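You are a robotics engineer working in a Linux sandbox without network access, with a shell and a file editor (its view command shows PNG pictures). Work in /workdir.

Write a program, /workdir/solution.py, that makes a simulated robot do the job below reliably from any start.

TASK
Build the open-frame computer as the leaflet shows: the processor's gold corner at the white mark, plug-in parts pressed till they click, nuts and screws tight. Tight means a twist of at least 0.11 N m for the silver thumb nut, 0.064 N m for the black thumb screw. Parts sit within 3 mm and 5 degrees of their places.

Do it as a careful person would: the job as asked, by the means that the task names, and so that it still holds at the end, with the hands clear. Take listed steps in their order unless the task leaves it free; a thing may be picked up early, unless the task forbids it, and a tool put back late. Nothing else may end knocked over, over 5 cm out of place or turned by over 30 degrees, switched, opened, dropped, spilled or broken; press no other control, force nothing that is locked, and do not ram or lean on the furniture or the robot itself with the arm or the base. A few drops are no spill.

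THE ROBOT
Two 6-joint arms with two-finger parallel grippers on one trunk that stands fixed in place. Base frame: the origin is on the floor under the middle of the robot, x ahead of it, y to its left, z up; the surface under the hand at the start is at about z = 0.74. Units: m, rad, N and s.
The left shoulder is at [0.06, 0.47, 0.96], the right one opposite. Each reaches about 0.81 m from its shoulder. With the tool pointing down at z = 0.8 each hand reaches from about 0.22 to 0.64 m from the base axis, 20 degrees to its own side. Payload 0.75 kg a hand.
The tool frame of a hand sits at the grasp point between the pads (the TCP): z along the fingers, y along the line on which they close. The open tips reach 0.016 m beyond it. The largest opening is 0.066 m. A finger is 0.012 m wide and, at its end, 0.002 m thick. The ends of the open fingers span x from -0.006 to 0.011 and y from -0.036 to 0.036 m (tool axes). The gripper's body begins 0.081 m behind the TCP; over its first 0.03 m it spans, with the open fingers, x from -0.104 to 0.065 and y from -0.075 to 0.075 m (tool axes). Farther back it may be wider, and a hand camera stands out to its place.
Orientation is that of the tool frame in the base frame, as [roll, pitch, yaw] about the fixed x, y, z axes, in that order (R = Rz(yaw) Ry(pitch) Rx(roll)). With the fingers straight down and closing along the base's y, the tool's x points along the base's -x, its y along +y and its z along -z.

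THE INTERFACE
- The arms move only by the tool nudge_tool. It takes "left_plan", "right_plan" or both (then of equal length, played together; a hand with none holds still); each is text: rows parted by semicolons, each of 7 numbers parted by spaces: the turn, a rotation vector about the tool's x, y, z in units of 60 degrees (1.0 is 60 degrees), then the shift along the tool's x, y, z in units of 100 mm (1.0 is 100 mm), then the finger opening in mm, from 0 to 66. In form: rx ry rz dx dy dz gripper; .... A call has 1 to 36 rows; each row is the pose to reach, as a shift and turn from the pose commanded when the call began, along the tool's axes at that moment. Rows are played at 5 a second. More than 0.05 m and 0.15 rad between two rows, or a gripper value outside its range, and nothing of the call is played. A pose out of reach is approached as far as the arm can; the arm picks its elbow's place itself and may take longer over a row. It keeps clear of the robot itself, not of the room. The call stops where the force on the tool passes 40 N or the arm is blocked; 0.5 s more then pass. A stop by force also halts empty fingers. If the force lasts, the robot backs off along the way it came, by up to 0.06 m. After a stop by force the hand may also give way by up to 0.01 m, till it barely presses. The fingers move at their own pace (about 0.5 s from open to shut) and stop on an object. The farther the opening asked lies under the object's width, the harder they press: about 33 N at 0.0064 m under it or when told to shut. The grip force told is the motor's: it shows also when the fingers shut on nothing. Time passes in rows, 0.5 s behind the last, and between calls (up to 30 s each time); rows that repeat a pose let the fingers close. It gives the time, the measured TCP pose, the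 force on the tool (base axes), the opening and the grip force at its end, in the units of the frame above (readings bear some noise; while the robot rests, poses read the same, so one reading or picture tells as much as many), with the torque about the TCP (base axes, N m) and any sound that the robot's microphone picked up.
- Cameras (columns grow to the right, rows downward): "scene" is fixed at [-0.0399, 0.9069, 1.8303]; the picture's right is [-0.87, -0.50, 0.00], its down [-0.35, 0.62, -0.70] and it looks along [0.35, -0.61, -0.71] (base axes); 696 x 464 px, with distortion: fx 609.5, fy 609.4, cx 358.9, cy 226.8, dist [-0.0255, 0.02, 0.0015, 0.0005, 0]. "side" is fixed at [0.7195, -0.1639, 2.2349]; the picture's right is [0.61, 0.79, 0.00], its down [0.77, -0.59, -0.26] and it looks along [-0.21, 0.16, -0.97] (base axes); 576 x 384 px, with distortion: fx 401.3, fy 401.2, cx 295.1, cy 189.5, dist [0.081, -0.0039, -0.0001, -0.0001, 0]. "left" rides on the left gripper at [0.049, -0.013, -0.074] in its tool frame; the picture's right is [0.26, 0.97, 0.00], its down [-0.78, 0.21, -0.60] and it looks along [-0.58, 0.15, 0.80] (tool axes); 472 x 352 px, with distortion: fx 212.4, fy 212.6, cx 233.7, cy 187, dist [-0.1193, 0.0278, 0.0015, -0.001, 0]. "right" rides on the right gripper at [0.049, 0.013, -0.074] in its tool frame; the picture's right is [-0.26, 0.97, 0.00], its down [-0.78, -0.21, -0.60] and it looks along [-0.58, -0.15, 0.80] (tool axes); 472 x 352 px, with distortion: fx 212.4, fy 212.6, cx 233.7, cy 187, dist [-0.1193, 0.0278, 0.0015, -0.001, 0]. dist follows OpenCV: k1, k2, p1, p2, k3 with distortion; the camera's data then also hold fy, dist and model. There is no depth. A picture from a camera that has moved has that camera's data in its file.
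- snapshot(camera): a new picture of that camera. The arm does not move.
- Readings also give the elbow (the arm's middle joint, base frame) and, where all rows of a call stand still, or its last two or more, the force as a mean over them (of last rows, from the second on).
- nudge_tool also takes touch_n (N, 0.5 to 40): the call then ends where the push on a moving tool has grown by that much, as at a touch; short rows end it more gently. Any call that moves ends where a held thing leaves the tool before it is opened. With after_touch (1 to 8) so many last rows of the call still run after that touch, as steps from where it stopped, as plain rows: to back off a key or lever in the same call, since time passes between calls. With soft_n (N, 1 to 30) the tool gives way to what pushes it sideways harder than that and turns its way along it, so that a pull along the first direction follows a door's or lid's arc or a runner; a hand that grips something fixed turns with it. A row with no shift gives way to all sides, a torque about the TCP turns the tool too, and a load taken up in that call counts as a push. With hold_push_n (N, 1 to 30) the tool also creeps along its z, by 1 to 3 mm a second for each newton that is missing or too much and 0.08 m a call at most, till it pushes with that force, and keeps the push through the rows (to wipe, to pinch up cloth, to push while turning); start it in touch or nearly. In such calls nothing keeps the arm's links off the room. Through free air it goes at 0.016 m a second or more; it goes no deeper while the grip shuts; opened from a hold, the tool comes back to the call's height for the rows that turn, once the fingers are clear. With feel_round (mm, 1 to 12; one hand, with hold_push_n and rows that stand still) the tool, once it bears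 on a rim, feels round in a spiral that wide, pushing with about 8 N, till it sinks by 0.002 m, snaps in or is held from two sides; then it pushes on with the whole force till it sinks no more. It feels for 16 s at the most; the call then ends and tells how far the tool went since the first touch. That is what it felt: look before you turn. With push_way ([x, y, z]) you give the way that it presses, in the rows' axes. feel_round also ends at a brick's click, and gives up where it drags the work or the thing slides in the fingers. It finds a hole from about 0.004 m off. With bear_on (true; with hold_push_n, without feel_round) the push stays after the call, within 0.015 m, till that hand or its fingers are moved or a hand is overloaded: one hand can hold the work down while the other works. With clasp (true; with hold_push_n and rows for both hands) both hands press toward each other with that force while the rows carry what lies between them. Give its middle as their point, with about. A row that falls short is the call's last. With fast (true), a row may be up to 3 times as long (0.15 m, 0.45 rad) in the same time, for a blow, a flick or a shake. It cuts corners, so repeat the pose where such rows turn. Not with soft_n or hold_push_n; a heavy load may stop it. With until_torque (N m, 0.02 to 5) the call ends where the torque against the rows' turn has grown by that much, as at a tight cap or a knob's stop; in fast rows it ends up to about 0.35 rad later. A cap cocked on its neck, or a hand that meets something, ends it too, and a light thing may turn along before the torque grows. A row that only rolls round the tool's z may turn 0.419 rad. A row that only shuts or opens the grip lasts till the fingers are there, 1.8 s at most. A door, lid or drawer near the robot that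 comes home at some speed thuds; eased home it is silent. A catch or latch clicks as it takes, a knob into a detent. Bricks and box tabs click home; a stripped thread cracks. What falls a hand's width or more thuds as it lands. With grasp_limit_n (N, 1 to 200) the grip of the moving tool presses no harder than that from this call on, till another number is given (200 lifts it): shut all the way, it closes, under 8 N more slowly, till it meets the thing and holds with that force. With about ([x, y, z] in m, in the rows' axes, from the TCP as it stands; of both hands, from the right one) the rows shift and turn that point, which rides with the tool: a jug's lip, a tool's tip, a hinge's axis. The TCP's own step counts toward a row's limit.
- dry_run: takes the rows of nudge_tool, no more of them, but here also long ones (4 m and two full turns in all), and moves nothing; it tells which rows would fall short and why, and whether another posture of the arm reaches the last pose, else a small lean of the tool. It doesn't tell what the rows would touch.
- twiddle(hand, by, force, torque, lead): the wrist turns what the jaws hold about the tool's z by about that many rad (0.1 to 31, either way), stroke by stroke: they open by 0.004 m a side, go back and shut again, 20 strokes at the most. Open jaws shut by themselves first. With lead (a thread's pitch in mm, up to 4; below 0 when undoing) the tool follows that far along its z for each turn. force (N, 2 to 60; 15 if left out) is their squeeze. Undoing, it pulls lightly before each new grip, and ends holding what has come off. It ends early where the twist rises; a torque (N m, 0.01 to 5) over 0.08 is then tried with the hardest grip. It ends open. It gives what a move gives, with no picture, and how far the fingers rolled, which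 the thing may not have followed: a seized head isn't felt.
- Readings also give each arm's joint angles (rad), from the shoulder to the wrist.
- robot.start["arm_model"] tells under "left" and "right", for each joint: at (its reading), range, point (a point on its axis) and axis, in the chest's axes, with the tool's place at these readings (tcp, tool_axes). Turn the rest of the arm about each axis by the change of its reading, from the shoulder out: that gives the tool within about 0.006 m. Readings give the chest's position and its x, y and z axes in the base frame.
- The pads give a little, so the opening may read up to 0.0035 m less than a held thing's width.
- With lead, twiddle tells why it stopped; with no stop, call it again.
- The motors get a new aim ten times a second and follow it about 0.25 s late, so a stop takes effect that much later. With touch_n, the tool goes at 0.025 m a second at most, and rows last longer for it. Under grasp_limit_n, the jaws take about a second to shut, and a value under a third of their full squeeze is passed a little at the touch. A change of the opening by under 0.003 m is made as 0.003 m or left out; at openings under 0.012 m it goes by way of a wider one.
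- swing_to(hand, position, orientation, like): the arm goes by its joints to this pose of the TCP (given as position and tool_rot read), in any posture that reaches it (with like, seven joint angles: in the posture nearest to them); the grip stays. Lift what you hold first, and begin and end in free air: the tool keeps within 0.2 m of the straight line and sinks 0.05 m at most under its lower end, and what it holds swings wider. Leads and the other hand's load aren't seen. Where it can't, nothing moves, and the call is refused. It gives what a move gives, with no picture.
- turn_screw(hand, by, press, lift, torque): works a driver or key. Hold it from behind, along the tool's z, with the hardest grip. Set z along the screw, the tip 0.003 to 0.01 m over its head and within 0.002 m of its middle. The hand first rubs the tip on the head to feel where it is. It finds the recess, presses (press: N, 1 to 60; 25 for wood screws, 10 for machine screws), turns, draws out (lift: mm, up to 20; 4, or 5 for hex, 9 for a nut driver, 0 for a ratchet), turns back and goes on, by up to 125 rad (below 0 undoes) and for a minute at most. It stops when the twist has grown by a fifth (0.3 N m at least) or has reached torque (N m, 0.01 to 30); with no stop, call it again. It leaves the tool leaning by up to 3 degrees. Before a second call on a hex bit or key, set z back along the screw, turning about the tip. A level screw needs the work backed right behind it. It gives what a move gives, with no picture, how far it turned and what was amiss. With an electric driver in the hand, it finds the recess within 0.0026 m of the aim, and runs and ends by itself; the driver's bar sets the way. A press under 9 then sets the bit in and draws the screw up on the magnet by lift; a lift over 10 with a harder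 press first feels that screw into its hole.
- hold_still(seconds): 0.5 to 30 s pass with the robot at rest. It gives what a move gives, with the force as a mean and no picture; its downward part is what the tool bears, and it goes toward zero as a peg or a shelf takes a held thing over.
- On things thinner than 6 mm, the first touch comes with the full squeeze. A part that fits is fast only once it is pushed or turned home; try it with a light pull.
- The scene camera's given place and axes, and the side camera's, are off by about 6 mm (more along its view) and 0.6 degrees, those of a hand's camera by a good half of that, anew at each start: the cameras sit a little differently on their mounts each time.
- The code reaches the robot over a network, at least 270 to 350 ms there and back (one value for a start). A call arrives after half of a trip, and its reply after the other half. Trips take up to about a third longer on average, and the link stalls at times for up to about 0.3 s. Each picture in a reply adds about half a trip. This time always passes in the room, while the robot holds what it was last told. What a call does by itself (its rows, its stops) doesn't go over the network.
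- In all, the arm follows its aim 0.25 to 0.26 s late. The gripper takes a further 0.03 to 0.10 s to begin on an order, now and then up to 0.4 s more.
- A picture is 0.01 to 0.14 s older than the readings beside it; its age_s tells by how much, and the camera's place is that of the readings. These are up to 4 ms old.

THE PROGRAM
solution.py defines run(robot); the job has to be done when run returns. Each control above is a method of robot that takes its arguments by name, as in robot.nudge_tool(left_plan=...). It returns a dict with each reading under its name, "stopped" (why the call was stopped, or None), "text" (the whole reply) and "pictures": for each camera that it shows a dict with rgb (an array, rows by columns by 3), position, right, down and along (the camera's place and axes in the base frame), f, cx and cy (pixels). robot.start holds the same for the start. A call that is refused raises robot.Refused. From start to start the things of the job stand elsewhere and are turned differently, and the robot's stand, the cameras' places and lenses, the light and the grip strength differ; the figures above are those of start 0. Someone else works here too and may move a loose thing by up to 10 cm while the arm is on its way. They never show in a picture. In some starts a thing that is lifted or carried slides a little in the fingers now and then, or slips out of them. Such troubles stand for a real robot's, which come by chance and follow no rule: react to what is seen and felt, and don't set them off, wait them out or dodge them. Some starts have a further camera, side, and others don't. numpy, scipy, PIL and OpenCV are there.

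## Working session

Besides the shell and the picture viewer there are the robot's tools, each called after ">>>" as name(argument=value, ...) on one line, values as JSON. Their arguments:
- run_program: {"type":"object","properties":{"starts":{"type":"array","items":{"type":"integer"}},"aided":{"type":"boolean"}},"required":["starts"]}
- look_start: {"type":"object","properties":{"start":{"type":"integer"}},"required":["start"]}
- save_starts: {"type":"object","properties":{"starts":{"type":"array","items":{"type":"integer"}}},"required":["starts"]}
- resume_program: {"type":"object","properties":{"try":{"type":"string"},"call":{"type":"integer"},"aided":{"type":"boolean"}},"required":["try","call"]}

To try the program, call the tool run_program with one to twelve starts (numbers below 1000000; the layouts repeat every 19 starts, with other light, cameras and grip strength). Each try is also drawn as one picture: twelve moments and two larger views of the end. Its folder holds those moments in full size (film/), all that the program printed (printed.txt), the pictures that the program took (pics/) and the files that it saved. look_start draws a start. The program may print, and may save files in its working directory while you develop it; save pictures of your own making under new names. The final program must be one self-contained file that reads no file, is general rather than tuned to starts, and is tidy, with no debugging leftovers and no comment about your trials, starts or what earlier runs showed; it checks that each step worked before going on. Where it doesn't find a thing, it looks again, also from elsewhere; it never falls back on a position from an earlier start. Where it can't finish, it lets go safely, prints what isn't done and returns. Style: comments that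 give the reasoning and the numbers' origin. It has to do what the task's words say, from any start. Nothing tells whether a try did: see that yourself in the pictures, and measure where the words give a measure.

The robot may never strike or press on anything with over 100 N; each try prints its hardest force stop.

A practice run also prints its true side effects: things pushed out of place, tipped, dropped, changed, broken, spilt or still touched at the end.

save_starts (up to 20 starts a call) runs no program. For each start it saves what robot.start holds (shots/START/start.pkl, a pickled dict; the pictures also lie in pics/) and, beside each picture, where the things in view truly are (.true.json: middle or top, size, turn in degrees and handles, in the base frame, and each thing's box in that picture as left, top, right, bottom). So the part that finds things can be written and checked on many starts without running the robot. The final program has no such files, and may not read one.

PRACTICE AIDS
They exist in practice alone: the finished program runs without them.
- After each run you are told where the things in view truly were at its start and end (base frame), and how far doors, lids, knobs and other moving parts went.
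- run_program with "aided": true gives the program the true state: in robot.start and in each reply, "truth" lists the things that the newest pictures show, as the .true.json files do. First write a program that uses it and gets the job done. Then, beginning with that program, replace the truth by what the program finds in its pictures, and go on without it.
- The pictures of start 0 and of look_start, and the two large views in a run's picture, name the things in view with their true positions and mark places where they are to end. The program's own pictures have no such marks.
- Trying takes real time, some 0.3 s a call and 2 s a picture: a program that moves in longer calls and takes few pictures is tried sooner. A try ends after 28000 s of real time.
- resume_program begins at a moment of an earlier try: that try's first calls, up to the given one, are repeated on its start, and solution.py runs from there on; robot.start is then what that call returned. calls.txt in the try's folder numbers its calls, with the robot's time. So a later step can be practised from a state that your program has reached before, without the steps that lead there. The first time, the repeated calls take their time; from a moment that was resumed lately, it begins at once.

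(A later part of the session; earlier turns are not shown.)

```bash
cd /workdir; cat src/f_arm.py src/g_bench.py src/h_moves.py
```

```text
# ----------------------------------------------------------------------------------------------
# An arm: its kinematics, where its hand truly is, and how to make its soft joints go somewhere.
# ----------------------------------------------------------------------------------------------

class Trouble(Exception):
    """A step did not work."""


class Stopped(Trouble):
    """A move ended early."""


class Link:
    """Passes calls on to the robot. It keeps track of the catches heard to take (1) or let go (-1), and of parts that slip out."""

    def __init__(self, robot):
        self.robot, self.start, self.catches, self.slips = robot, robot.start, [], 0

    def call(self, control, **arguments):
        try:
            reply = getattr(self.robot, control)(**arguments)
        except self.robot.Refused as refusal:
            raise Trouble(f'the robot refused a move: {refusal}') from refusal
        self.catches += [-1 if sound == 'pop' else 1 for sound in re.findall('snap|click|pop', str(reply.get('heard')))]
        self.slips += 'left the tool' in str(reply.get('stopped'))
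        return reply

    def clicked(self, since):
        return self.catches[since:][-1:] == [1]


class Arm:
    # From robot.start['arm_model']: the upper arm is 0.3 m long with a 0.0595 m crank, the forearm
    # 0.3 m, and the TCP lies 0.2 m beyond the wrist. The joints are waist, shoulder, elbow, forearm
    # roll, wrist bend and wrist roll.
    UPPER, CRANK, FORE, HAND = np.hypot(0.0595, 0.3), np.arctan2(0.0595, 0.3), 0.3, 0.2
    OPEN = 66 * MM
    # Their ranges, less a margin; the elbow and the wrist are also kept from going straight.
    LOW = np.array([-1.9, -1.7, 0.5, -2.95, 0.25, -2.95])
    HIGH = np.array([1.9, 1.15, 2.9, 2.95, 2.1, 2.95])
    # Measured on the joints (rad): how far each gives for 1 N m, and the half width of its friction.
    # The signs let the joints' shares of a wobble largely cancel at the hand.
    GIVE = np.array([9, 7, 9, 25, 22, 55]) * 1e-3
    FRICTION = np.array([8, 18, -18, -10, 10, -10]) * 1e-3
    # Fitted to the rest positions across the workspace: each joint's sag for the upper arm, forearm and hand.
    SAG = np.array([[0, 52, 0, 0, 0, 0], [0, 43, 37, 0, 0, 0], [0, 3, 4, 8.5, 6.7, 0]]) * 1e-3

    def __init__(self, link, side, belief):
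        self.link, self.side, self.belief = link, side, belief
        self.sign = 1 if side == 'left' else -1
        self.shoulder = np.array([0.06, 0.47 * self.sign, 0.96])
        self.held, self.grasp, self.slips, self.reply = None, 0, 0, link.start
        self.q = self.ik(self.reading())
        self.width, self.opening = link.start[side + '_width'], self.OPEN
        # The readings are off mainly by a steady angle at each joint; the rest changes with the posture.
        self.offsets = belief.new(np.zeros(6), np.diag((np.array([1.2, 1.2, 1.2, 2.5, 1.8, 2.5]) * DEG) ** 2))
        self.rest = belief.new(np.zeros(6), REST)
        self.mount = belief.new(inv(self.reading()) @ camera_pose(link.start['pictures'][side]), spread(3, 0.4))
        self.command = self.fk(self.q - self.sag(self.q))

    def links(self, q):
        """For joint angles: the turns of the waist, the forearm, the rolled forearm and the tool; the elbow, the wrist."""
        q = np.moveaxis(q, -1, 0)
        waist = spin(2, q[0])
        fore = waist @ spin(1, q[1] + q[2])
        rolled = fore @ spin(2, q[3])
        elbow = self.shoulder + (waist @ spin(1, q[1] + self.CRANK))[..., 2] * self.UPPER
        return waist, fore, rolled, rolled @ spin(1, q[4]) @ spin(2, q[5]), elbow, elbow + fore[..., 2] * self.FORE

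    def fk(self, q):
        *_, tool, _, wrist = self.links(q)
        return pose(tool, wrist + tool[..., 2] * self.HAND)

    def ik(self, T):
        """The elbow-up posture; a pose out of reach gets a straight elbow, which is outside LOW."""
        w = T[..., :3, 3] - T[..., :3, 2] * self.HAND - self.shoulder
        bend = np.arccos(np.clip(((w ** 2).sum(-1) - self.UPPER ** 2 - self.FORE ** 2) / (2 * self.UPPER * self.FORE), -1, 1))
        heading = np.arctan2(w[..., 1], w[..., 0])
        lean = (np.arctan2(np.hypot(w[..., 0], w[..., 1]), w[..., 2])
                - np.arctan2(self.FORE * np.sin(bend), self.UPPER + self.FORE * np.cos(bend)))
        M = (spin(2, heading) @ spin(1, lean + bend)).swapaxes(-1, -2) @ T[..., :3, :3]
        return np.stack([heading, lean - self.CRANK, bend + self.CRANK, np.arctan2(M[..., 1, 2], M[..., 0, 2]),
                         np.arccos(np.clip(M[..., 2, 2], -1, 1)), np.arctan2(M[..., 2, 1], -M[..., 2, 0])], -1)

    def jacobian(self, q):
        waist, fore, rolled, tool, elbow, wrist = self.links(q)
        axes = np.array([Z, waist[:, 1], waist[:, 1], fore[:, 2], rolled[:, 1], tool[:, 2]])
        levers = wrist + tool[:, 2] * self.HAND - [self.shoulder, self.shoulder, elbow, wrist, wrist, wrist]
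        return np.vstack([np.cross(axes, levers).T, axes.T])

    def leeway(self, q):
        return np.minimum(q - self.LOW, self.HIGH - q).min(-1)

    def reading(self):
        return pose(Rotation.from_euler('xyz', self.reply[self.side + '_tool_rot']).as_matrix(),
                    self.reply[self.side + '_position'])

    def hand_at(self, q):
        """Where the hand truly is when the joints read q."""
        return changed(self.fk(q + self.offsets.value), self.rest.value)

    def joints_for(self, hand):
        return self.ik(changed(hand, -self.rest.value)) - self.offsets.value

    @property
    def hand(self):
        return self.hand_at(self.q)

    @property
    def tip(self):
        return apply(self.hand, TIP)

    @property
    def force(self):
        return np.array(self.reply[self.side + '_contact_force'])

    def errors(self, q):
        """How the hand's true pose depends on the filter's errors."""
        return self.jacobian(q) @ self.offsets.J + self.rest.J

    def carried(self, estimate, q):
        """The same for something that rides with the hand."""
        R = self.hand_at(q)[:3, :3]
        return lever(R @ estimate.value[:3, 3]) @ self.errors(q) + both(R) @ estimate.J

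    def take(self, reply):
        """Takes in new readings. The unsteady part of the error is a new one after some 0.15 m or 0.6 rad."""
        before, self.reply = self.fk(self.q), reply
        self.q, self.width = self.ik(self.reading()), reply[self.side + '_width']
        step = change(before, self.reading())
        kept = np.exp(-norm(step[:3]) / 0.15 - norm(step[3:]) / 0.6)
        self.belief.redefine(self.rest, self.rest.value * kept, self.rest.J * kept, REST * (1 - kept ** 2))
        if self.held:
            self.belief.loosen(self.held.estimate, spread(0.5, 0.7) * (1 - kept))

    def sag(self, q):
        """How far the joints rest beyond their command, under the weight of the arm and of what it holds."""
        *_, tool, elbow, wrist = self.links(q)
        J = self.jacobian(q)
        moments = np.cross([elbow - self.shoulder, wrist - elbow, tool[:, 2]], -Z) @ J[3:]
        sag = (self.SAG * moments).sum(0)
        if self.held:
            weight = -Z * 9.81 * self.held.part.mass
            arm = tool @ apply(self.held.estimate.value, self.held.part.centre)
            sag += self.GIVE * (J.T @ np.r_[weight, np.cross(arm, weight)])
        return sag

    def wobbling(self, rows, size, fade=6):
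        """The rows with a wobble that fades out after them. It shakes each joint to the middle of its friction."""
        sizes = np.r_[np.ones(len(rows)), 1 - np.arange(1, fade + 1) / fade] * size
        return [*rows, *[rows[-1]] * fade] + self.FRICTION * (sizes * (-1) ** np.arange(len(sizes)))[:, None]

    def resync(self, share=1.0):
        """After a wobble in free air the joints rest at their command plus the sag, which tells what the command is."""
        self.command = changed(self.command, share * change(self.command, self.fk(self.q - self.sag(self.q))))

    def play(self, joints, opening=None, **options):
        """Sends commanded joint angles as rows, 36 to a call."""
        self.opening = self.opening if opening is None else opening
        poses = [self.command]
        for T in self.fk(np.array(joints)):
            back = change(T, poses[-1])
            count = 1 + int(max(norm(back[:3]) / 0.049, norm(back[3:]) / 0.148))  # the longest row allowed
            poses += list(changed(T, np.arange(count)[::-1, None] / count * back))
        for first in range(1, len(poses), 36):
            steps = inv(self.command) @ np.array(poses[first:first + 36])
            self.send(turn_of(steps[:, :3, :3]), steps[:, :3, 3], **options)

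    def roll(self, angle, opening, step=0.41, **options):
        """Brings the fingers to an opening, then turns the wrist alone, by up to step in a row."""
        self.opening = opening
        turns = np.linspace(0, angle, int(abs(angle) / step) + 2)[:, None] * Z
        self.send(turns, 0 * turns, **options)

    def send(self, turns, shifts, **options):
        rows = np.c_[turns / (60 * DEG), shifts / 0.1, [round(self.opening / MM, 2)] * len(turns)]
        plan = '; '.join(' '.join(f'{number:.6f}' for number in row) for row in rows)
        self.take(self.link.call('nudge_tool', **{self.side + '_plan': plan}, **options))
        self.command = self.command @ pose(turn(turns[-1]), shifts[-1])
        if self.reply['stopped']:  # Then the robot holds the arm where it is.
            self.command = self.fk(self.q - self.sag(self.q))
            raise Stopped(self.reply['stopped'])
        if self.held and self.opening <= self.grasp and not self.holds():
            raise Trouble(f'the {self.held.kind} has slipped out')

    def holds(self):
        """Whether the fingers are still on what they took. For something as thin as a tab, the opening does not tell."""
        return self.width > self.grasp - 3.5 * MM if self.grasp > 4 * MM else self.slips == self.link.slips

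    def hover(self):
        """Asks for just the pose that the arm is in, so that it pushes on nothing."""
        self.play([self.q - self.sag(self.q)])


# ----------------------------------------------------------------------------------------------
# The bench: what lies where, as the hands' cameras have seen it.
# ----------------------------------------------------------------------------------------------

class Thing:
    """Its estimate is a pose in the tool frame while an arm holds it, on its base once it is built in, else in the base frame."""

    def __init__(self, name, belief):
        self.name, self.kind, self.estimate = name, name.rstrip(' 12'), belief.new(np.eye(4), 0)
        self.part, self.found, self.arm, self.base = PARTS[self.kind], False, None, None
        self.tried = []  # the poses from which a hand has reached for it

    @property
    def T(self):
        return (self.arm.hand if self.arm else self.base.T if self.base else np.eye(4)) @ self.estimate.value

    @property
    def J(self):
        if self.base:
            R = self.base.T[:3, :3]
            return lever(R @ self.estimate.value[:3, 3]) @ self.base.J + both(R) @ self.estimate.J
        return self.arm.carried(self.estimate, self.arm.q) if self.arm else self.estimate.J

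    @property
    def centre(self):
        return apply(self.T, self.part.centre)


class Bench:
    def __init__(self, robot):
        self.link, self.belief = Link(robot), Filter()
        self.arms = [Arm(self.link, side, self.belief) for side in ('left', 'right')]
        names = [kind + number for kind in PARTS for number in ((' 1', ' 2') if kind in ('nut', 'memory', 'screw') else ('',))]
        self.things = {name: Thing(name, self.belief) for name in names}

    def other(self, arm):
        return self.arms[arm is self.arms[0]]

    def view(self, arm, picture=None):
        view = View(picture or self.link.call('snapshot', camera=arm.side)['pictures'][arm.side])
        view.arm, view.q, view.postures = arm, arm.q, [(each, each.q, each.width) for each in self.arms]
        return self.refresh(view)

    def refresh(self, view):
        """Gives a view the latest poses: of its camera, and of every known shape but its own hand's body."""
        view.T = view.arm.hand_at(view.q) @ view.arm.mount.value
        view.scene = {'table': (TABLE_TOP, np.eye(4)), 'stand': (STAND, np.eye(4))}
        view.scene.update({name: (thing.part.shape, thing.T) for name, thing in self.things.items() if thing.found})
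        for arm, q, width in view.postures:
            view.scene[arm.side + ' fingers'] = (fingers(round(width / MM * 2) / 2), arm.hand_at(q))
            if arm is not view.arm:
                view.scene['other hand'] = (BODY, arm.hand_at(q))
        return view

    def fit(self, view, name, J):
        """Fits a shape whose pose has the errors J; returns the fit and the means to take it into the filter."""
        T = self.refresh(view).scene[name][1]
        carry = lever(T[:3, 3] - view.T[:3, 3])
        J = J - carry @ view.arm.carried(view.arm.mount, view.q)
        # The filter no longer holds the unsteady error of a hand that has moved on since the picture.
        cov = self.belief.doubt(J) + FIT + (0 if view.q is view.arm.q else 2 * carry @ REST @ carry.T)
        fit = Fit(view, name, T, cov)
        return fit, lambda: self.belief.update(J, cov, change(T, fit.T), fit.info)

    def track(self, thing, view, least=0.16):
        """Corrects a thing's pose by a view, if it fits there; returns the fit."""
        fit, accept = self.fit(view, thing.name, thing.J)
        if fit.quality > least:
            accept()
        return fit

    def track_fingers(self, view):
        """The fingers in a hand's own picture tell how its camera sits."""
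        fit, accept = self.fit(view, view.arm.side + ' fingers', view.arm.errors(view.q))
        if fit.quality > 0.2:
            accept()
        return fit

    def put(self, thing, T, cov, J=None):
        """Says where a loose thing is."""
        thing.found, thing.base = True, None
        self.belief.redefine(thing.estimate, T, thing.estimate.J * 0 if J is None else J, cov)

    def put_on(self, thing, base, local, cov):
        """Says where a thing sits on its base; from here on it moves with that."""
        self.put(thing, local, cov)
        thing.base = base


# ----------------------------------------------------------------------------------------------
# Moving about: what is free, a way there, and rows that the soft joints follow closely.
# ----------------------------------------------------------------------------------------------

LIMB = Shape(rod('hand', (0, 0), 38, (-30, 330), sides=8))


@functools.lru_cache(maxsize=8)
def hand_cloud(opening_mm):
    """Points on the hand, each with the room that it needs: the fingertips none, the far parts more."""
    finger = Shape(FINGER + PAD)
    tip, root = finger.cloud(2.2 * MM), finger.cloud(8 * MM)
    one = np.vstack([tip[tip[:, 2] > 0], root[root[:, 2] <= 0]]) + Y * opening_mm / 2 * MM
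    points = np.vstack([one, one * [1, -1, 1], BODY.cloud(22 * MM)])
    return points, np.clip(-points[:, 2] * 0.06, 0, 8 * MM)


def effort(q):
    """A price for a posture: the arm is clumsy with a nearly straight elbow or wrist, and near its limits."""
    leeway = np.minimum(q - Arm.LOW, Arm.HIGH - q)
    return np.where(leeway.min(-1) > 0, np.exp(-np.maximum(leeway, 0) / 0.25) @ [1, 1, 1.5, 1, 1.5, 1], np.inf)


def travel(a, b):
    """About how many seconds lie between two postures."""
    return (np.abs(b - a) * [2.2, 2, 1.6, 1.4, 1.4, 1.4]).max(-1)


class Mover(Bench):
    SAFE = 24 * MM  # the room kept on the way, where the ends allow it: a moving hand strays by a centimetre or more

    def __init__(self, robot):
        super().__init__(robot)
        self.floor = TABLE + 0.15  # nothing on the bench is taller; lowered once the bench has been seen

    def obstacles(self, arm, skip=(), other=True):
        found = [(STAND, np.eye(4))] + [(t.part.shape, t.T) for t in self.things.values() if t.found and t.arm is not arm and t not in skip]
        if other:
            other = self.other(arm)
            *_, elbow, wrist = other.links(other.q)
            found += [(BODY, other.hand), (fingers(round(other.width / MM)), other.hand),
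                      *((LIMB, pose(aligning(Z, b - a), a)) for a, b in ((other.shoulder, elbow), (elbow, wrist)))]
        return found

    def room(self, points, needs, obstacles):
        """For each set of points: the least gap, less what each point needs, to the table and the obstacles."""
        flat = points.reshape(-1, 3).astype(np.float32)
        # There may be a wall beyond the ends of the stand.
        gap = np.minimum(np.minimum(flat[:, 2] - self.floor, 0.635 - np.abs(flat[:, 1])), Shape.REACH)
        for shape, T in obstacles:
            corners = apply(T, shape.outline)
            low, high = corners.min(0) - Shape.REACH, corners.max(0) + Shape.REACH
            near = np.nonzero(flat[:, 2] < high[2])[0]
            near = near[((flat[near] > low) & (flat[near] < high)).all(1)]
            if len(near):
                gap[near] = np.minimum(gap[near], shape.gap(apply(inv(T), flat[near])))
        return (gap.reshape(points.shape[:-1]) - needs).min(-1)

    def hand_room(self, arm, q, opening, obstacles, load=None):
        """The same for the arm in each of these postures; load is more points that ride with the hand."""
        points, needs = hand_cloud(round(opening / MM))
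        if load is not None:
            points, needs = np.vstack([points, load]), np.r_[needs, np.zeros(len(load))]
        points = apply(arm.hand_at(q), points)
        *_, elbow, wrist = arm.links(q)
        forearm = elbow[:, None] + np.linspace(0.3, 1, 8)[:, None] * (wrist - elbow)[:, None]
        # The hand must also miss its own upper arm.
        upper = (elbow - arm.shoulder)[:, None]
        offset = points[:, ::4] - arm.shoulder
        along = np.clip((offset * upper).sum(2, keepdims=True) / arm.UPPER ** 2, 0, 1)
        return np.minimum.reduce([self.room(points, needs, obstacles), self.room(forearm, 0, obstacles) * 3 - 60 * MM,
                                  np.linalg.norm(offset - along * upper, axis=2).min(1) - 60 * MM])

    def path_room(self, arm, path):
        load = apply(arm.held.estimate.value, arm.held.part.cloud) if arm.held else None
        return self.hand_room(arm, path, arm.width, self.obstacles(arm), load)

    @staticmethod
    def through(postures, seconds=0.06):
        """Postures close together along straight lines in the joints."""
        return np.vstack([postures[:1]] + [np.linspace(a, b, int(travel(a, b) / seconds) + 2)[1:]
                                           for a, b in zip(postures, postures[1:])])

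    def is_free(self, arm, postures, end_rooms, safe):
        for seconds in (0.35, 0.06):
            path = self.through(postures, seconds)
            gone = np.r_[0, np.cumsum(travel(path[:-1], path[1:]))]
            gained = np.maximum(np.array([gone, gone[-1] - gone]) - 0.25, 0) * 1.5 * safe
            wanted = np.minimum((end_rooms[:, None] + gained).min(0) - 2 * MM, safe)
            if (self.path_room(arm, path) < wanted).any():
                return False
        return True

    def rising(self, arm, q):
        """Postures 2 cm apart that take the hand up: aslant where something is close, and inward as far as the reach calls for."""
        heights, T = np.arange(0, 0.21, 0.02)[:, None, None], arm.fk(q)
        inward = unit((arm.shoulder - T[:3, 3]) * [1, 1, 0]) * np.arange(0, 0.2, 0.005)[:, None]
        best = None
        for slant in (0 * X, *(rz(np.arange(0, 360, 45)) @ X / 2)):
            options = arm.ik(moved(T, Z * heights + slant * np.minimum(heights, 0.06) + inward))
            way = [q, *(np.clip(o[np.argmax(o[:, 2] > arm.LOW[2])], arm.LOW, arm.HIGH) for o in options[1:])]
            rooms = np.minimum(self.path_room(arm, self.through(way[:6], 0.08)[1:]), 12 * MM)
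            if best is None or rooms.min() + rooms.mean() > best[0]:
                best = rooms.min() + rooms.mean(), way
            if (np.diff(rooms) > -0.5 * MM).all():
                break
        return best[1]

    def route(self, arm, goal):
        """Postures to pass on a free way to the goal: straight, else over the top, else by a random detour."""
        end_rooms = self.path_room(arm, np.array([arm.q, goal]))
        if self.is_free(arm, [arm.q, goal], end_rooms, self.SAFE):
            return [arm.q, goal]
        ups, downs = self.rising(arm, arm.q), self.rising(arm, goal)
        ways = [ups[:a + 1] + downs[b::-1] for a, b in itertools.product((0, 2, 4, 6, 10), repeat=2)]
        ways.sort(key=lambda way: travel(np.array(way[:-1]), np.array(way[1:])).sum())
        for a, b in RANDOM.integers(11, size=(40, 2)):
            middle = (ups[a] + downs[b]) / 2 + RANDOM.normal(size=6) * [0.4, 0.3, 0.3, 0.5, 0.4, 0.5]
            ways.append([*ups[:a + 1], np.clip(middle, arm.LOW, arm.HIGH), *downs[b::-1]])
        for safe, way in itertools.product((self.SAFE, self.SAFE / 2, self.SAFE / 4, 0), ways):
            if self.is_free(arm, way, end_rooms, safe):
                return way
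        raise Trouble('no free way for the arm')

    def follow(self, arm, path, speeds, opening=None, wobble=0):
        """Plays a fine path at these speeds (m a row). Each joint is led by its friction in the way that it goes."""
        poses = arm.fk(path)
        shift = np.linalg.norm(np.diff(poses[:, :3, 3], axis=0), axis=1)
        angle = np.linalg.norm(turn_of(poses[1:, :3, :3] @ poses[:-1, :3, :3].swapaxes(1, 2)), axis=1)
        time = np.maximum(np.maximum(shift / speeds, angle / np.minimum(0.11, speeds * 6)), travel(path[:-1], path[1:]) / 0.25)
        time = np.r_[0, np.cumsum(time + 1e-6)]
        ticks = np.linspace(0, time[-1], int(time[-1]) + 2)
        rows = np.stack([np.interp(ticks, time, joint) for joint in path.T], 1)
        lead = np.tanh(np.diff(rows, axis=0) / 1.5e-3) * np.abs(arm.FRICTION) * 0.75
        rows = [q - arm.sag(q) for q in rows[1:]]
        if wobble:
            rows = arm.wobbling(rows, wobble)
        else:
            rows = [*(rows + lead), rows[-1] + lead[-1], rows[-1]]
        arm.play(rows, opening)

    def go(self, arm, goal, opening=None):
        """To a posture by a free way, slower where there is little room."""
        path = self.through(self.route(arm, goal))
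        speeds = np.clip(self.path_room(arm, path)[1:] * 1.5, 10 * MM, 40 * MM)
        self.follow(arm, path, speeds, opening)

    def rise(self, arm):
        self.follow(arm, self.through(self.rising(arm, arm.q)[:3]), 10 * MM)

    def park(self, arm):
        """Folds an arm up over its own end of the bench."""
        goal = np.array([0.0, -0.55, 1.9, 0.0, 1.5, 0.0])
        if travel(arm.q, goal) > 0.1:
            self.go(arm, goal)

    def clear_for(self, arm, *places):
        """Takes the other arm away if it is near these places."""
        other = self.other(arm)
        if not other.held and min(norm((other.hand[:3, 3] - place)[:2]) for place in places) < 0.33:
            self.park(other)

    def note(self, *words):
        pass

    def slide(self, arm, hand, speed=12 * MM, opening=None, wobble=0):
        """Takes the hand straight to a pose."""
        step = change(arm.hand, hand)
        shares = np.linspace(0, 1, 3 + int(norm(step[:3]) / (4 * MM) + norm(step[3:]) / 0.03))
        path = arm.joints_for(changed(arm.hand, shares[:, None] * step))
        if arm.leeway(path).min() < -0.15:
            raise Trouble('a straight move is out of reach')
        self.follow(arm, path, speed, opening, wobble)

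    def viewpoint(self, arm, target, distance, elevations=(75, 60, 45), points=None, price=None, skip=None, avoid=()):
        """A posture that shows the target in the half of the picture that the fingers leave free."""
        azimuth, elevation, roll = (a.ravel() * DEG for a in np.meshgrid(np.arange(0, 360, 20), elevations, np.arange(0, 360, 20)))
        R = spin(2, azimuth) @ spin(1, np.pi / 2 + elevation) @ spin(2, roll)
        cameras = pose(R @ aligning([0, -0.25, 1], Z), target - R[..., 2] * distance)
        q = arm.joints_for(cameras @ inv(arm.mount.value))
        cost = effort(q) + 0.3 * travel(arm.q, q) + 0.3 * (elevations[0] * DEG - elevation) + (price(cameras) if price else 0)
        obstacles, best = self.obstacles(arm, [skip]), None
        order = np.argsort(cost)[:np.isfinite(cost).sum()]
        for first in range(0, len(order), 30):
            batch = order[first:first + 30]
            for k in batch[self.hand_room(arm, q[batch], arm.OPEN, self.obstacles(arm) + list(avoid)) > 15 * MM]:
                hidden = 0 if points is None else self.hidden(cameras[k, :3, 3], points, obstacles)
                if best is None or cost[k] + 4 * hidden < best[0]:
                    best = cost[k] + 4 * hidden, q[k]
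            if best and (best[0] < cost[batch[-1]] or first > 200):
                break
        if best is None:
            raise Trouble('no place to look from')
        return best[1]

    @staticmethod
    def hidden(eye, points, obstacles):
        """The share of the points that an eye cannot see."""
        covered = np.zeros(len(points), bool)
        for shape, T in obstacles:
            hit, depth, *_ = shape.cast(apply(inv(T), eye), (points - eye) @ T[:3, :3])
            covered[hit[depth < 0.96]] = True
        return covered.mean()
```

```bash
cd /workdir; cat src/i_find.py src/i_small.py
```

```text
# ----------------------------------------------------------------------------------------------
# Finding things.
# ----------------------------------------------------------------------------------------------

# Where each part stands in its holder, if it is there.
HOLDERS = {
    'processor': ('left tray', at(-115.4, 55.5, 14.4)), 'heat shield': ('left tray', at(-55, 55, 6)),
    'memory 1': ('left tray', at(-50, -40, 6)), 'memory 2': ('left tray', at(-50, -88, 6)),
    'disk': ('left tray', at(100, -75, 6)), 'socket frame': ('right tray', at(-50, 45, 14)),
    'sound card': ('right tray', at(20.1, -8.2, 7)), 'fan': ('left tray', at(10, 50, 6)),
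    'cooler': ('left tray', at(114.5, 50, 6)), 'graphics card': ('right tray', at(90.6, 23.9, 7))}


@functools.cache
def as_sought(name):
    """A tray is plain grey and may be half covered, so it is sought together with the parts that stand in it."""
    if not name.endswith('tray'):
        return PARTS[name]
    solids = PARTS[name].shape.solids
    for other, (holder, T) in list(HOLDERS.items())[:7]:
        if holder == name:
            solids = solids + placed(PARTS[other.rstrip(' 12')].shape.solids, T[:3, 3] / MM)
    return Part(Shape(solids))


class MAP:
    """A grid over the bench, for maps of heights above the table."""
    LOW, STEP, SHAPE = np.array([0.1, -0.7]), 3 * MM, (300, 467)

    @classmethod
    def cells(cls, points):
        cells = np.clip(np.rint((points[..., :2] - cls.LOW) / cls.STEP), 0, np.subtract(cls.SHAPE, 1)).astype(np.int32)
        return cells[..., 0], cells[..., 1]


def region_round(place, reach):
    """A rectangle round a place, as far as it is on the table and within reach."""
    return np.clip(np.array([place[:2] - reach, place[:2] + reach]), (0.17, -0.6), (0.82, 0.6))


def within(region, place):
    return bool(((place[:2] > region[0]) & (place[:2] < region[1])).all())


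def pushed(mm):
    """The doubt about something that may have slid on the table by about so much."""
    return spread(np.array([mm, mm, 0]), np.array([0, 0, mm / 4]))


Guess = collections.namedtuple('Guess', 'merit T belief colour')


class Finder(Mover):
    GOOD = 0.38  # the merit of a right guess is 0.4 to 0.75, that of a wrong one mostly under 0.35

    def evidence(self, views):
        return [Evidence(self.refresh(view)) for view in views]

    def heights(self, skip=None):
        """The height of the known things over each cell of the map."""
        heights = np.zeros(MAP.SHAPE, np.float32)
        solids = [apply(thing.T, corners) for thing in self.things.values() if thing.found and thing is not skip
                  for corners in thing.part.shape.corners]
        for corners in sorted(solids, key=lambda corners: corners[:, 2].max()):
            cv2.fillConvexPoly(heights, cv2.convexHull(np.column_stack(MAP.cells(corners)[::-1])), corners[:, 2].max() - TABLE)
        return heights

    def map_clutter(self, views):
        """Marks where the pictures show something else than the table or a tray, such as a cable."""
        xy = MAP.LOW + np.moveaxis(np.indices(MAP.SHAPE), 0, -1) * MAP.STEP
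        points, odd, seen = np.insert(xy, 2, TABLE, axis=2), 0, 0.1
        for e in self.evidence(views):
            pixels, depth = e.view.project(points)
            sight = e.view.inside(pixels) & (depth > 0.05) & (depth < e.view.lookup(e.depth, pixels) + 15 * MM)
            odd, seen = odd + sight * (e.view.lookup(e.known - e.anything, pixels) < -2), seen + sight
        self.clutter = (cv2.blur(odd / seen, (3, 3)) > 0.4).astype(np.float32)

    def oddness(self, thing):
        """From 0 to 2: how far a loose thing is from lying as it can, and how deep it is in something else."""
        tilt = np.arccos(np.clip((thing.part.rests @ (thing.T @ thing.part.likes)[:, 2, :3].T).max(), -1, 1))
        points = apply(thing.T, thing.part.cloud)
        gaps = [points[:, 2] - TABLE, *(t.part.shape.gap(apply(inv(t.T), points))
                                        for t in self.things.values() if t.found and t is not thing)]
        return np.clip(tilt / (25 * DEG) - 0.3, 0, 1) + np.clip(abs(np.min(gaps)) / (6 * MM) - 0.5, 0, 1)

    def weigh(self, thing, evidence, T, cov, J=None, lying=True):
        """Tries a pose in the views that show most of it. Its merit is mainly the share of edges that fit."""
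        before, shape = self.belief.saved(), thing.part.shape
        self.put(thing, T, cov, J)
        seen = np.array([e.score(shape, T[None])[1][0] for e in evidence])
        fits = [self.track(thing, evidence[k].view, 0.1) for k in np.argsort(-seen)[:3] if seen[k] >= min(0.15 * seen.max(), 600)]
        gain, pixels = np.sum([e.score(shape, (e.T @ inv(self.refresh(e.view).T) @ thing.T)[None]) for e in evidence], 0)[:, 0]
        edges = sum(fit.quality * fit.weight for fit in fits) / (sum(fit.weight for fit in fits) + 10)
        merit = edges + 0.06 * gain / (pixels + 30) - (0.1 * self.oddness(thing) if thing.part.loose and lying else 0)
        guess = Guess(merit, thing.T, self.belief.saved(), gain / (pixels + 30))
        self.belief.restore(before)
        thing.found = False
        return guess

    def guesses(self, thing, evidence, places, count=6):
        """Poses near these places, the best first."""
        part = thing.part
        if part.loose:
            yaws, cov = np.arange(0, 360, 15), spread(0.1 * part.shape.radius / MM + 1.5, 9)
        else:  # These stand flat on the table and roughly face the robot.
            yaws, cov = np.arange(-45, 46, 15), spread(np.array([20, 20, 0.3]), np.array([0.1, 0.1, 5]))
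        # A part that has dropped may lie on the board, whose slots and sockets are up to 26 mm high.
        levels = np.clip(cv2.medianBlur(self.heights(), 5)[MAP.cells(places)] - 6 * MM, 0, 20 * MM) * part.loose
        found = sorted((search(part, evidence, place, count, yaws, level) for place, level in zip(places, levels)),
                       key=lambda poses: -poses[0][0])
        found = [[(score, T) for score, T in poses if part.loose or T[0, 0] > 0.6] for poses in found]
        poses = [T for rank, poses in enumerate(found) for _, T in poses[:max(1, count - 3 * rank)]]
        return sorted((self.weigh(thing, evidence, T, cov) for T in poses), key=lambda guess: -guess.merit)

    def adopt(self, thing, guess, least):
        if guess.merit > least:
            self.belief.restore(guess.belief)
            thing.found = True
        return thing.found

    def in_holder(self, thing):
        holder, local = HOLDERS[thing.name]
        holder = self.things[holder]
        return holder.T @ local, spread(1.2, 1.5), lever(holder.T[:3, :3] @ local[:3, 3]) @ holder.J

    def track_fixed(self, thing, view):
        """The frame and the trays only stand on the table. One that is in plain view but does not fit has been pushed along."""
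        fit = self.track(thing, view, 0.3)
        if fit.quality < 0.3 and fit.weight > 80:
            before = self.belief.saved()
            self.belief.loosen(thing.estimate, pushed(12))
            again = self.track(thing, view, 0.42)
            self.note('refit', thing.name, fit.quality, fit.weight, again.quality, change(fit.T, again.T)[:3] / MM)
            if again.quality <= 0.42:
                self.belief.restore(before)

    def glance(self, arm, *things):
        """A picture from where the hand is. The fixed things in it tell where that is; then the named things are fitted."""
        view = self.view(arm)
        for name in ('frame', 'left tray', 'right tray'):
            if self.things[name].found:
                self.track_fixed(self.things[name], view)
        view.fits = [self.track(thing, view) for thing in things]
        return view

    def look(self, target, distance, elevations=(75, 60, 45), points=None, earlier=(), arms=None, skip=None):
        """Looks at a place with the hand that is better placed, and from another side than in the earlier views."""
        def price(cameras):
            ways = -cameras[:, :3, 2]
            return sum(2.5 * np.exp((ways @ -view.T[:3, 2] - 1) / 0.12) for view in earlier)

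        arms = arms or sorted(self.arms, key=lambda arm: norm(arm.shoulder - target))
        for arm, farther in itertools.product(arms, (0, 0.04, 0.1)):
            if not arm.held:
                with contextlib.suppress(Trouble):
                    self.clear_for(arm, target)
                    self.go(arm, self.viewpoint(arm, target, distance + farther, elevations, points, price, skip), arm.OPEN)
                    return self.glance(arm)
        raise Trouble('no place to look from')

    def seek(self, thing, region, views=()):
        """Finds a loose thing: from afar, then from near by and from other sides until one pose clearly wins."""
        thing.found, views, part = False, list(views), thing.part
        distance = np.clip(0.115 + 1.5 * part.shape.radius, 0, 0.27)
        low, high = np.array(region)
        spots = (low + (high - low) * share for share in itertools.cycle([(0.5, 0.5), (0.3, 0.8), (0.7, 0.2), (0.3, 0.2), (0.7, 0.8)]))
        for attempt in range(11):
            guesses, near = [], []
            if views:
                evidence = self.evidence(views[-4:])
                guesses = self.guesses(thing, evidence, seeds(part.shape, evidence, region, 3 if part.shape.radius > 0.03 else 5))
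            if guesses:
                best = guesses[0]
                middle = apply(best.T, part.shape.centre)
                near = [view for view in views if hasattr(view, 'aim') and norm(view.aim - middle) < 0.02 + part.shape.radius / 2]
                rival = max((g.merit for g in guesses if apart(part, g.T, best.T) > 0.45), default=0)
                self.note('seek', thing.name, attempt, best.merit, rival, len(near), middle, best.T[2, :3])
                if near and best.merit - rival > (0.12, 0.06, 0)[min(len(near), 3) - 1] and self.adopt(thing, best, self.GOOD - 0.02 * len(near)):
                    return
            if guesses and best.merit > 0.2 and len(near) < 3:
                # While the hand goes there, the guess stands in as an obstacle.
                self.put(thing, best.T, spread(5, 5))
                points = apply(best.T, part.cloud[::7])
                views.append(self.look(middle, distance, points=points[points[:, 2] > middle[2]], earlier=near, skip=thing))
                views[-1].aim, thing.found = middle, False
            else:
                views.append(self.look(np.r_[next(spots), TABLE], 0.27, (80, 65), earlier=views[-2:]))
        raise Trouble(f'the {thing.kind} was not found')

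    def find_fixed(self, name, region, views, least):
        thing = self.things[name]
        for attempt in range(4):
            evidence = self.evidence(views[-4:])
            thing.part = as_sought(name)
            guesses = self.guesses(thing, evidence, seeds(thing.part.shape, evidence, region, 2), 5)
            thing.part = PARTS[name]
            if guesses and self.adopt(thing, guesses[0], least):
                return
            views.append(self.look(np.r_[np.mean(region, 0), TABLE], 0.36, (70, 55), earlier=views[-2:]))
        raise Trouble(f'the {name} was not found')


# ----------------------------------------------------------------------------------------------
# Nuts and screws are too small and too plain for a search by colour. They are spotted as marks on
# the bare table or tray, and then every way that they can lie is tried in close pictures.
# ----------------------------------------------------------------------------------------------

def blurred(image, sigma):
    return cv2.GaussianBlur(image.astype(np.float32), (0, 0), sigma)


def square(half):
    return np.stack(np.meshgrid(*[np.arange(-half, half + 1.0)] * 2), -1)


def lies(kind, step):
    """Turns of a nut or screw, about step degrees apart. A nut may also lean on an edge, or rest on its cone."""
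    tilts = (0, 16, 47, 90, 180) if kind == 'nut' else (0, 90, 180)
    return np.array([rz(yaw) @ ry(tilt) for tilt in tilts
                     for yaw in np.linspace(0, 360, max(1, int(360 * np.sin(tilt * DEG) / step)), endpoint=False)])


class Match:
    """How well a nut or screw fits one picture, for each of some turns and each shift of up to 11 pixels round a place."""
    SHIFT, HALF = 11, 28

    def __init__(self, kind, evidence, place, turns):
        view, part = evidence.view, PARTS[kind]
        pixel, depth = view.project(place)
        self.view, self.pixel, self.scale = view, pixel, view.f / depth * MM
        shiny, dark = self.signs(kind, evidence, square(self.HALF + self.SHIFT) + pixel.round())
        shifts = square(self.SHIFT).reshape(-1, 2) / self.scale * MM @ view.T[:3, :2].T
        patch = square(self.HALF) + pixel.round()
        rays = view.rays(patch)
        # The camera's own place is only good to about 1.5 mm.
        slack = -0.03 * ((square(4) / self.scale / 1.5) ** 2).sum(-1)
        self.scores = []
        for R in turns:
            view.scene[kind] = part.shape, pose(R, place - R @ part.centre)
            far, _, material, normal = view.cast(patch, {kind: view.scene[kind]})
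            area = (far < view.lookup(evidence.depth, patch) + 12 * MM) / self.scale ** 2
            # Metal only stands out where it mirrors what is overhead, not where it mirrors the ground.
            sky = 0.5 + 0.5 * (rays - 2 * (rays * normal).sum(-1, keepdims=True) * normal)[..., 2] / np.linalg.norm(rays, axis=-1)
            score = sum(cv2.matchTemplate(np.float32(sign), np.float32(weight * (material == MATERIAL[name])), cv2.TM_CCORR)
                        for sign, weight, name in ((shiny, area * sky, 'metal'), (dark, area, 'black')))
            edges = Edges(view, kind, view.scene[kind][1], 0.7)
            if edges.count >= 8:
                edges.weight = np.maximum(edges.weight, 0.7)
                score += edges.score(np.c_[shifts, 0 * shifts]).reshape(score.shape) / (edges.weight.sum() + 5)
            # As a nut, anything scores some 0.25 more. With that taken off, the two kinds can be compared.
            self.scores.append(grey_dilation(score - 0.25 * (kind == 'nut'), structure=slack, mode='nearest'))
        del view.scene[kind]

    def signs(self, kind, evidence, pixels):
        """What a square mm of metal, and one of black, adds to the score at these pixels (weights set on close pictures).

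        The ends of a nut are told by the dark spot of its hole, those of a screw by the bright streak of its stem.
        """
        light, metal, black = (self.view.lookup(plane, pixels) for plane in (
            self.view.image[..., 0], evidence.gain(MATERIAL['metal']), evidence.gain(MATERIAL['black'])))
        if kind == 'nut':  # Unlike a thin shadow, a hole is darker than what lies on both sides of it along any line.
            grid = square(int(4 * self.scale))
            lines = (np.abs(grid @ rz(np.arange(0, 180, 30))[:, :2, 0].T) < 0.6) & ((grid ** 2).sum(-1) < len(grid) ** 2 / 4)[..., None]
            spot = np.min([cv2.morphologyEx(light, cv2.MORPH_BLACKHAT, np.uint8(line)) for line in lines.T], 0)
            return 1e-3 * metal, 0.07 * (np.minimum(spot, 0.7) - 0.12)
        disc = cv2.getStructuringElement(cv2.MORPH_ELLIPSE, (int(6.5 * self.scale) | 1,) * 2)
        return 2e-3 * metal + 0.017 * np.minimum(cv2.morphologyEx(light, cv2.MORPH_TOPHAT, disc), 0.8), 4e-4 * black

    def at(self, turn_index, places):
        cells = np.float32(self.view.project(places)[0] - self.pixel + self.SHIFT)
        return cv2.remap(self.scores[turn_index], cells[None], None, cv2.INTER_LINEAR)[0]


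Spot = collections.namedtuple('Spot', 'score kind T place')


class Surveyor(Finder):
    SMALL_GOOD = 0.21  # in close pictures a nut or screw scores 0.25 or more, a bare place 0.16 at most

    def ground(self):
        """The map of heights, without pins and the like."""
        return cv2.medianBlur(self.heights(), 5)

    def marks(self, kind, evidence, region, count):
        """Places where the ground differs from the ground round it: darker for a screw, brighter or in hue for a nut."""
        step = 1.5 * MM
        xy = np.stack(np.meshgrid(*(np.arange(a, b, step) for a, b in zip(*region))), -1)
        height, heat, sights = self.ground()[MAP.cells(xy)], 0, 0.5
        for e in evidence:
            pixels, depth = e.view.project(np.dstack([xy, TABLE + height]))
            image = cv2.remap(e.image, np.float32(pixels), None, cv2.INTER_LINEAR)
            sight = e.view.inside(pixels) & (depth > 0.04) & (depth < e.view.lookup(e.depth, pixels) + 5 * MM)
            odd, plain = np.zeros(height.shape), np.zeros(height.shape)
            for level in (0, 6, 17.5):  # the table, a tray, and the screws' block or the board
                flat = weight = cv2.erode(np.uint8(sight & (np.abs(height / MM - level) < 2)), np.ones((3, 3)))
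                for _ in range(2):
                    off = image - blurred(image * weight[..., None], 10) / (blurred(weight, 10)[..., None] + 1e-6)
                    weight = flat * np.exp(-(off ** 2).sum(-1) / 0.1)
                sign = (np.maximum(off[..., 0], 0) + 1.5 * np.linalg.norm(off[..., 1:], axis=-1) - 0.08 if kind == 'nut'
                        else -off[..., 0] - 0.15)
                odd, plain = odd + flat * np.clip(sign, 0, 0.45), plain + flat
            spot = blurred(odd, 3.3) / np.maximum(blurred(plain, 3.3), 0.5) - 0.8 * blurred(odd, 10) / np.maximum(blurred(plain, 10), 0.3)
            # The part's middle is some 7 mm up, so it shows against the ground behind it.
            behind = np.float32((xy + (xy - e.T[:2, 3]) * 7 * MM / (e.T[2, 3] - TABLE) - xy[0, 0]) / step)
            seen = cv2.remap(np.minimum(2 * blurred(plain, 3.3), 1), behind, None, cv2.INTER_LINEAR)
            heat, sights = heat + cv2.remap(spot, behind, None, cv2.INTER_LINEAR) * seen, sights + seen
        heat = np.float32(heat / sights)
        peaks = (heat >= cv2.dilate(heat, np.ones((11, 11)))) & (heat > 0.01)
        return np.dstack([xy, TABLE + height + 7 * MM])[peaks][np.argsort(-heat[peaks])[:count]]

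    def ranking(self, kind, matches, place, turns):
        """For each turn the best score and pose within 7 mm of a place, resting on the ground; the best first."""
        part, xy, ground = PARTS[kind], square(10).reshape(-1, 2) * 0.7 * MM + place[:2], self.ground()
        levels = np.concatenate([spread_by(ground, np.ones((3, 3)))[MAP.cells(xy)] for spread_by in (cv2.erode, cv2.dilate)])
        points = part.shape.points - part.centre
        thick, ranked = np.linalg.norm(points[:, :2], axis=1) > 3 * MM, []
        for k, R in enumerate(turns):
            # A screw's stem may reach down into a hole.
            places = np.c_[np.r_[xy, xy], TABLE + np.maximum(levels - (points[thick] @ R[2]).min(), -(points @ R[2]).min())]
            scores = np.mean([match.at(k, places) for match in matches], 0) - 0.04 * (R[2, 2] < -0.9)
            ranked.append(Spot(scores.max(), kind, pose(R, places[scores.argmax()] - R @ part.centre), places[scores.argmax()]))
        return sorted(ranked, key=lambda spot: -spot.score)

    def best_lie(self, kind, evidence, place, step):
        turns = lies(kind, step)
        return self.ranking(kind, [Match(kind, e, place, turns) for e in evidence], place, turns)[0]

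    def loose_small(self):
        return [thing for thing in self.things.values() if thing.kind in ('nut', 'screw') and not (thing.base or thing.arm)]

    def inspect(self, thing, place):
        """Looks closely at a place, from above and then from the sides, until one way of lying clearly wins."""
        for each in self.loose_small():
            each.found &= each is not thing and norm(each.centre - place) > 14 * MM
        turns, evidence, matches = lies(thing.kind, 12), [], []
        for margin in (np.inf, 0.2, 0.12, 0.06, 0):
            views = [e.view for e in evidence]
            evidence += self.evidence([self.look(place, 0.125, (60, 45, 75) if views else (85, 75, 60), place[None], views)])
            matches.append(Match(thing.kind, evidence[-1], place, turns))
            best, *others = self.ranking(thing.kind, matches, place, turns)
            place, rival = best.place, next(spot for spot in others if spot.T[:3, 2] @ best.T[:3, 2] < 0.8)
            self.note('inspect', thing.name, best.score, rival.score, place * 1e3, best.T[:3, 2])
            if best.score < self.SMALL_GOOD - 0.1 / len(evidence):
                return False
            if best.score - rival.score >= margin:
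                break
        other = self.best_lie('screw' if thing.kind == 'nut' else 'nut', evidence[:3], place, 20)
        self.note('as other', other.score)
        if other.score > best.score:
            return False
        about = lever(best.T[:3, 3] - place)
        doubt = about @ spread(np.array([2, 2, 1]), np.array([3, 3, 6])) @ about.T
        return self.adopt(thing, self.weigh(thing, evidence, best.T, doubt, lying=False), -np.inf)

    def sweep(self, region):
        """Views from 0.19 m that cover a region between them."""
        counts = np.ceil((region[1] - region[0]) / (0.18, 0.13)).astype(int)
        views = []
        for cell in np.ndindex(*counts):
            with contextlib.suppress(Trouble):
                place = np.r_[region[0] + (region[1] - region[0]) * (cell + np.array(0.5)) / counts, TABLE + 6 * MM]
                views.append(self.look(place, 0.19, (80, 65), earlier=views[-1:]))
        return views

    def spot_small(self, region):
        """The likely places of the loose nuts and screws in a region. They are put there roughly, to keep the fingers off them."""
        views, loose, spots = self.sweep(region), self.loose_small(), []
        for thing in loose:
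            thing.found &= not within(region, thing.centre)
        evidence = self.evidence(views)
        for kind in sorted({thing.kind for thing in loose}):
            for place in self.marks(kind, evidence, region, 8 if kind == 'nut' else 5):
                sights = [e for e in evidence if e.at(place[None], np.zeros(1, int))[2][0]]
                if sights:
                    spots.append(self.best_lie(kind, sorted(sights, key=lambda e: norm(e.T[:3, 3] - place))[:2], place, 45))
        spots = [spot for spot in sorted(spots, key=lambda spot: -spot.score)
                 if all(other.score < spot.score + 0.15 or norm(other.place - spot.place) > 14 * MM for other in spots)]
        self.note('marks', *[f'{spot.kind[0]}{spot.score:.2f}@{spot.place[0]*1e3:.0f},{spot.place[1]*1e3:.0f}' for spot in spots[:9]])
        for spot, thing in itertools.product(spots, loose):
            vacant = all(norm(each.centre - spot.place) > 14 * MM for each in loose if each.found)
            if thing.kind == spot.kind and spot.score > self.SMALL_GOOD and vacant and not thing.found:
                self.put(thing, spot.T, spread(3, 10))
        return spots

    def seek_small(self, thing, region, rejected):
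        spots = [spot for spot in self.spot_small(region) if spot.kind == thing.kind and spot.score > 0.02
                 and all(norm(spot.place - place) > 10 * MM for place in rejected)]
        for spot in spots[:4]:
            if self.inspect(thing, spot.place):
                return
            rejected.append(spot.place)
        thing.found = False
        raise Trouble(f'the {thing.kind} was not found')

    def home_region(self, thing):
        """Round the holder that a part belongs to, as far as it may have tumbled."""
        holder, local = HOLDERS.get(thing.name, ('right tray', at(-135, 0, 0)))
        return region_round((self.things[holder].T @ local)[:3, 3], (0.2, 0.2) if thing.name in HOLDERS else (0.085, 0.19))

    def find(self, thing):
        """Seeks a thing round where it last was, then where it belongs, then farther and farther afield."""
        last, home, rejected = thing.centre, self.home_region(thing), []
        regions = [home, region_round(np.mean(home, 0), (0.22, 0.3))]
        if last[2] > TABLE:
            regions.insert(int(thing.part.round and within(home, last)), region_round(last, (0.13, 0.13)))
            regions.append(region_round(last, (0.25, 0.3)))
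        for region in regions:
            with contextlib.suppress(Trouble):
                return self.seek_small(thing, region, rejected) if thing.part.round else self.seek(thing, region)
        raise Trouble(f'the {thing.kind} was not found')

    def find_gold(self, thing):
        """The processor's outline is the same after a quarter turn. Only the yellow of one corner tells how it lies."""
        turns, corner = pose(rz(np.arange(4) * 90)), np.array([(-18, 18, 2), (-18, 15, 2), (-15, 18, 2), (-16, 16, 2)]) * MM
        views, yellow = [], 0
        for _ in range(3):
            views.append(self.look(thing.centre, 0.125, (85, 75, 60), apply(thing.T @ turns, corner[0] + Z * 4 * MM), views, skip=thing))
            self.track(thing, views[-1])
            yellow += views[-1].lookup(views[-1].image[..., 2], views[-1].project(apply(thing.T @ turns, corner))[0]).mean(1)
            self.note('gold', yellow)
            if np.diff(np.sort(yellow))[-1] > 0.5:  # Gold reads 1.3 or more, the board 0.5 at most.
                break
        thing.estimate.value = thing.estimate.value @ turns[np.argmax(yellow)]

    def confirm(self, thing, view):
        """Makes sure that a view shows a thing where it is believed to be."""
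        if thing.part.round:
            thing.found = False
            match = Match(thing.kind, self.evidence([view])[0], thing.centre, [thing.T[:3, :3]])
            quality = match.at(0, thing.centre + np.insert(square(3).reshape(-1, 2), 2, 0, axis=1) * MM).max()
            thing.found = quality > 0.12
            if thing.found:
                self.track(thing, view)
        else:
            quality = self.track(thing, view, 0.25).quality
            thing.found = quality > 0.25
        self.note('confirm', thing.name, quality)
        if not thing.found:
            raise Trouble(f'the {thing.kind} is not where it was')

    def survey(self):
        """Looks over the bench from above the tallest thing, and finds everything on it."""
        views = {arm: [self.view(arm, self.link.start['pictures'][arm.side])] for arm in self.arms}
        for arm in self.arms:
            self.track_fingers(views[arm][0])
            views[arm].append(self.look(np.array([0.41, 0.06 * arm.sign, TABLE]), 0.36, (70, 60), arms=[arm]))
            self.track_fingers(views[arm][1])
            if arm.side == 'left':
                self.find_fixed('frame', ((0.25, -0.25), (0.6, 0.25)), views[arm], 0.5)
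            middle = self.things['frame'].centre[:2]
            for shift, distance, elevations in (((0, 0.31), 0.36, (80, 70)), ((0.17, 0.33), 0.34, (65, 55))):
                views[arm].append(self.look(np.r_[middle + shift * np.array([1, arm.sign]), TABLE], distance, elevations, arms=[arm]))
            beside = middle + [0, 0.31 * arm.sign]
            self.find_fixed(arm.side + ' tray', (beside - 0.15, beside + 0.15), views[arm], 0.42)
            evidence = self.evidence(views[arm][1:])
            for name, (holder, _) in HOLDERS.items():
                if holder == arm.side + ' tray':
                    self.adopt(self.things[name], self.weigh(self.things[name], evidence, *self.in_holder(self.things[name])), 0.22)
        left, right = self.arms
        for name, region, arm, least in (('leaflet', ((0.6, -0.5), (0.9, 0.1)), right, 0.8), ('cloth', ((0.6, -0.1), (0.95, 0.5)), left, 0.2)):
            with contextlib.suppress(Trouble):
                self.find_fixed(name, region, views[arm][:], least)
        for thing in sorted(self.things.values(), key=lambda thing: -thing.part.shape.radius):
            if thing.name in HOLDERS and not thing.found:
                with contextlib.suppress(Trouble):
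                    self.seek(thing, self.home_region(thing), views[self.arms[HOLDERS[thing.name][0] == 'right tray']])
        self.map_clutter(views[left][1:] + views[right][1:])
        self.floor = TABLE
        self.spot_small(self.home_region(self.things['nut 1']))
```

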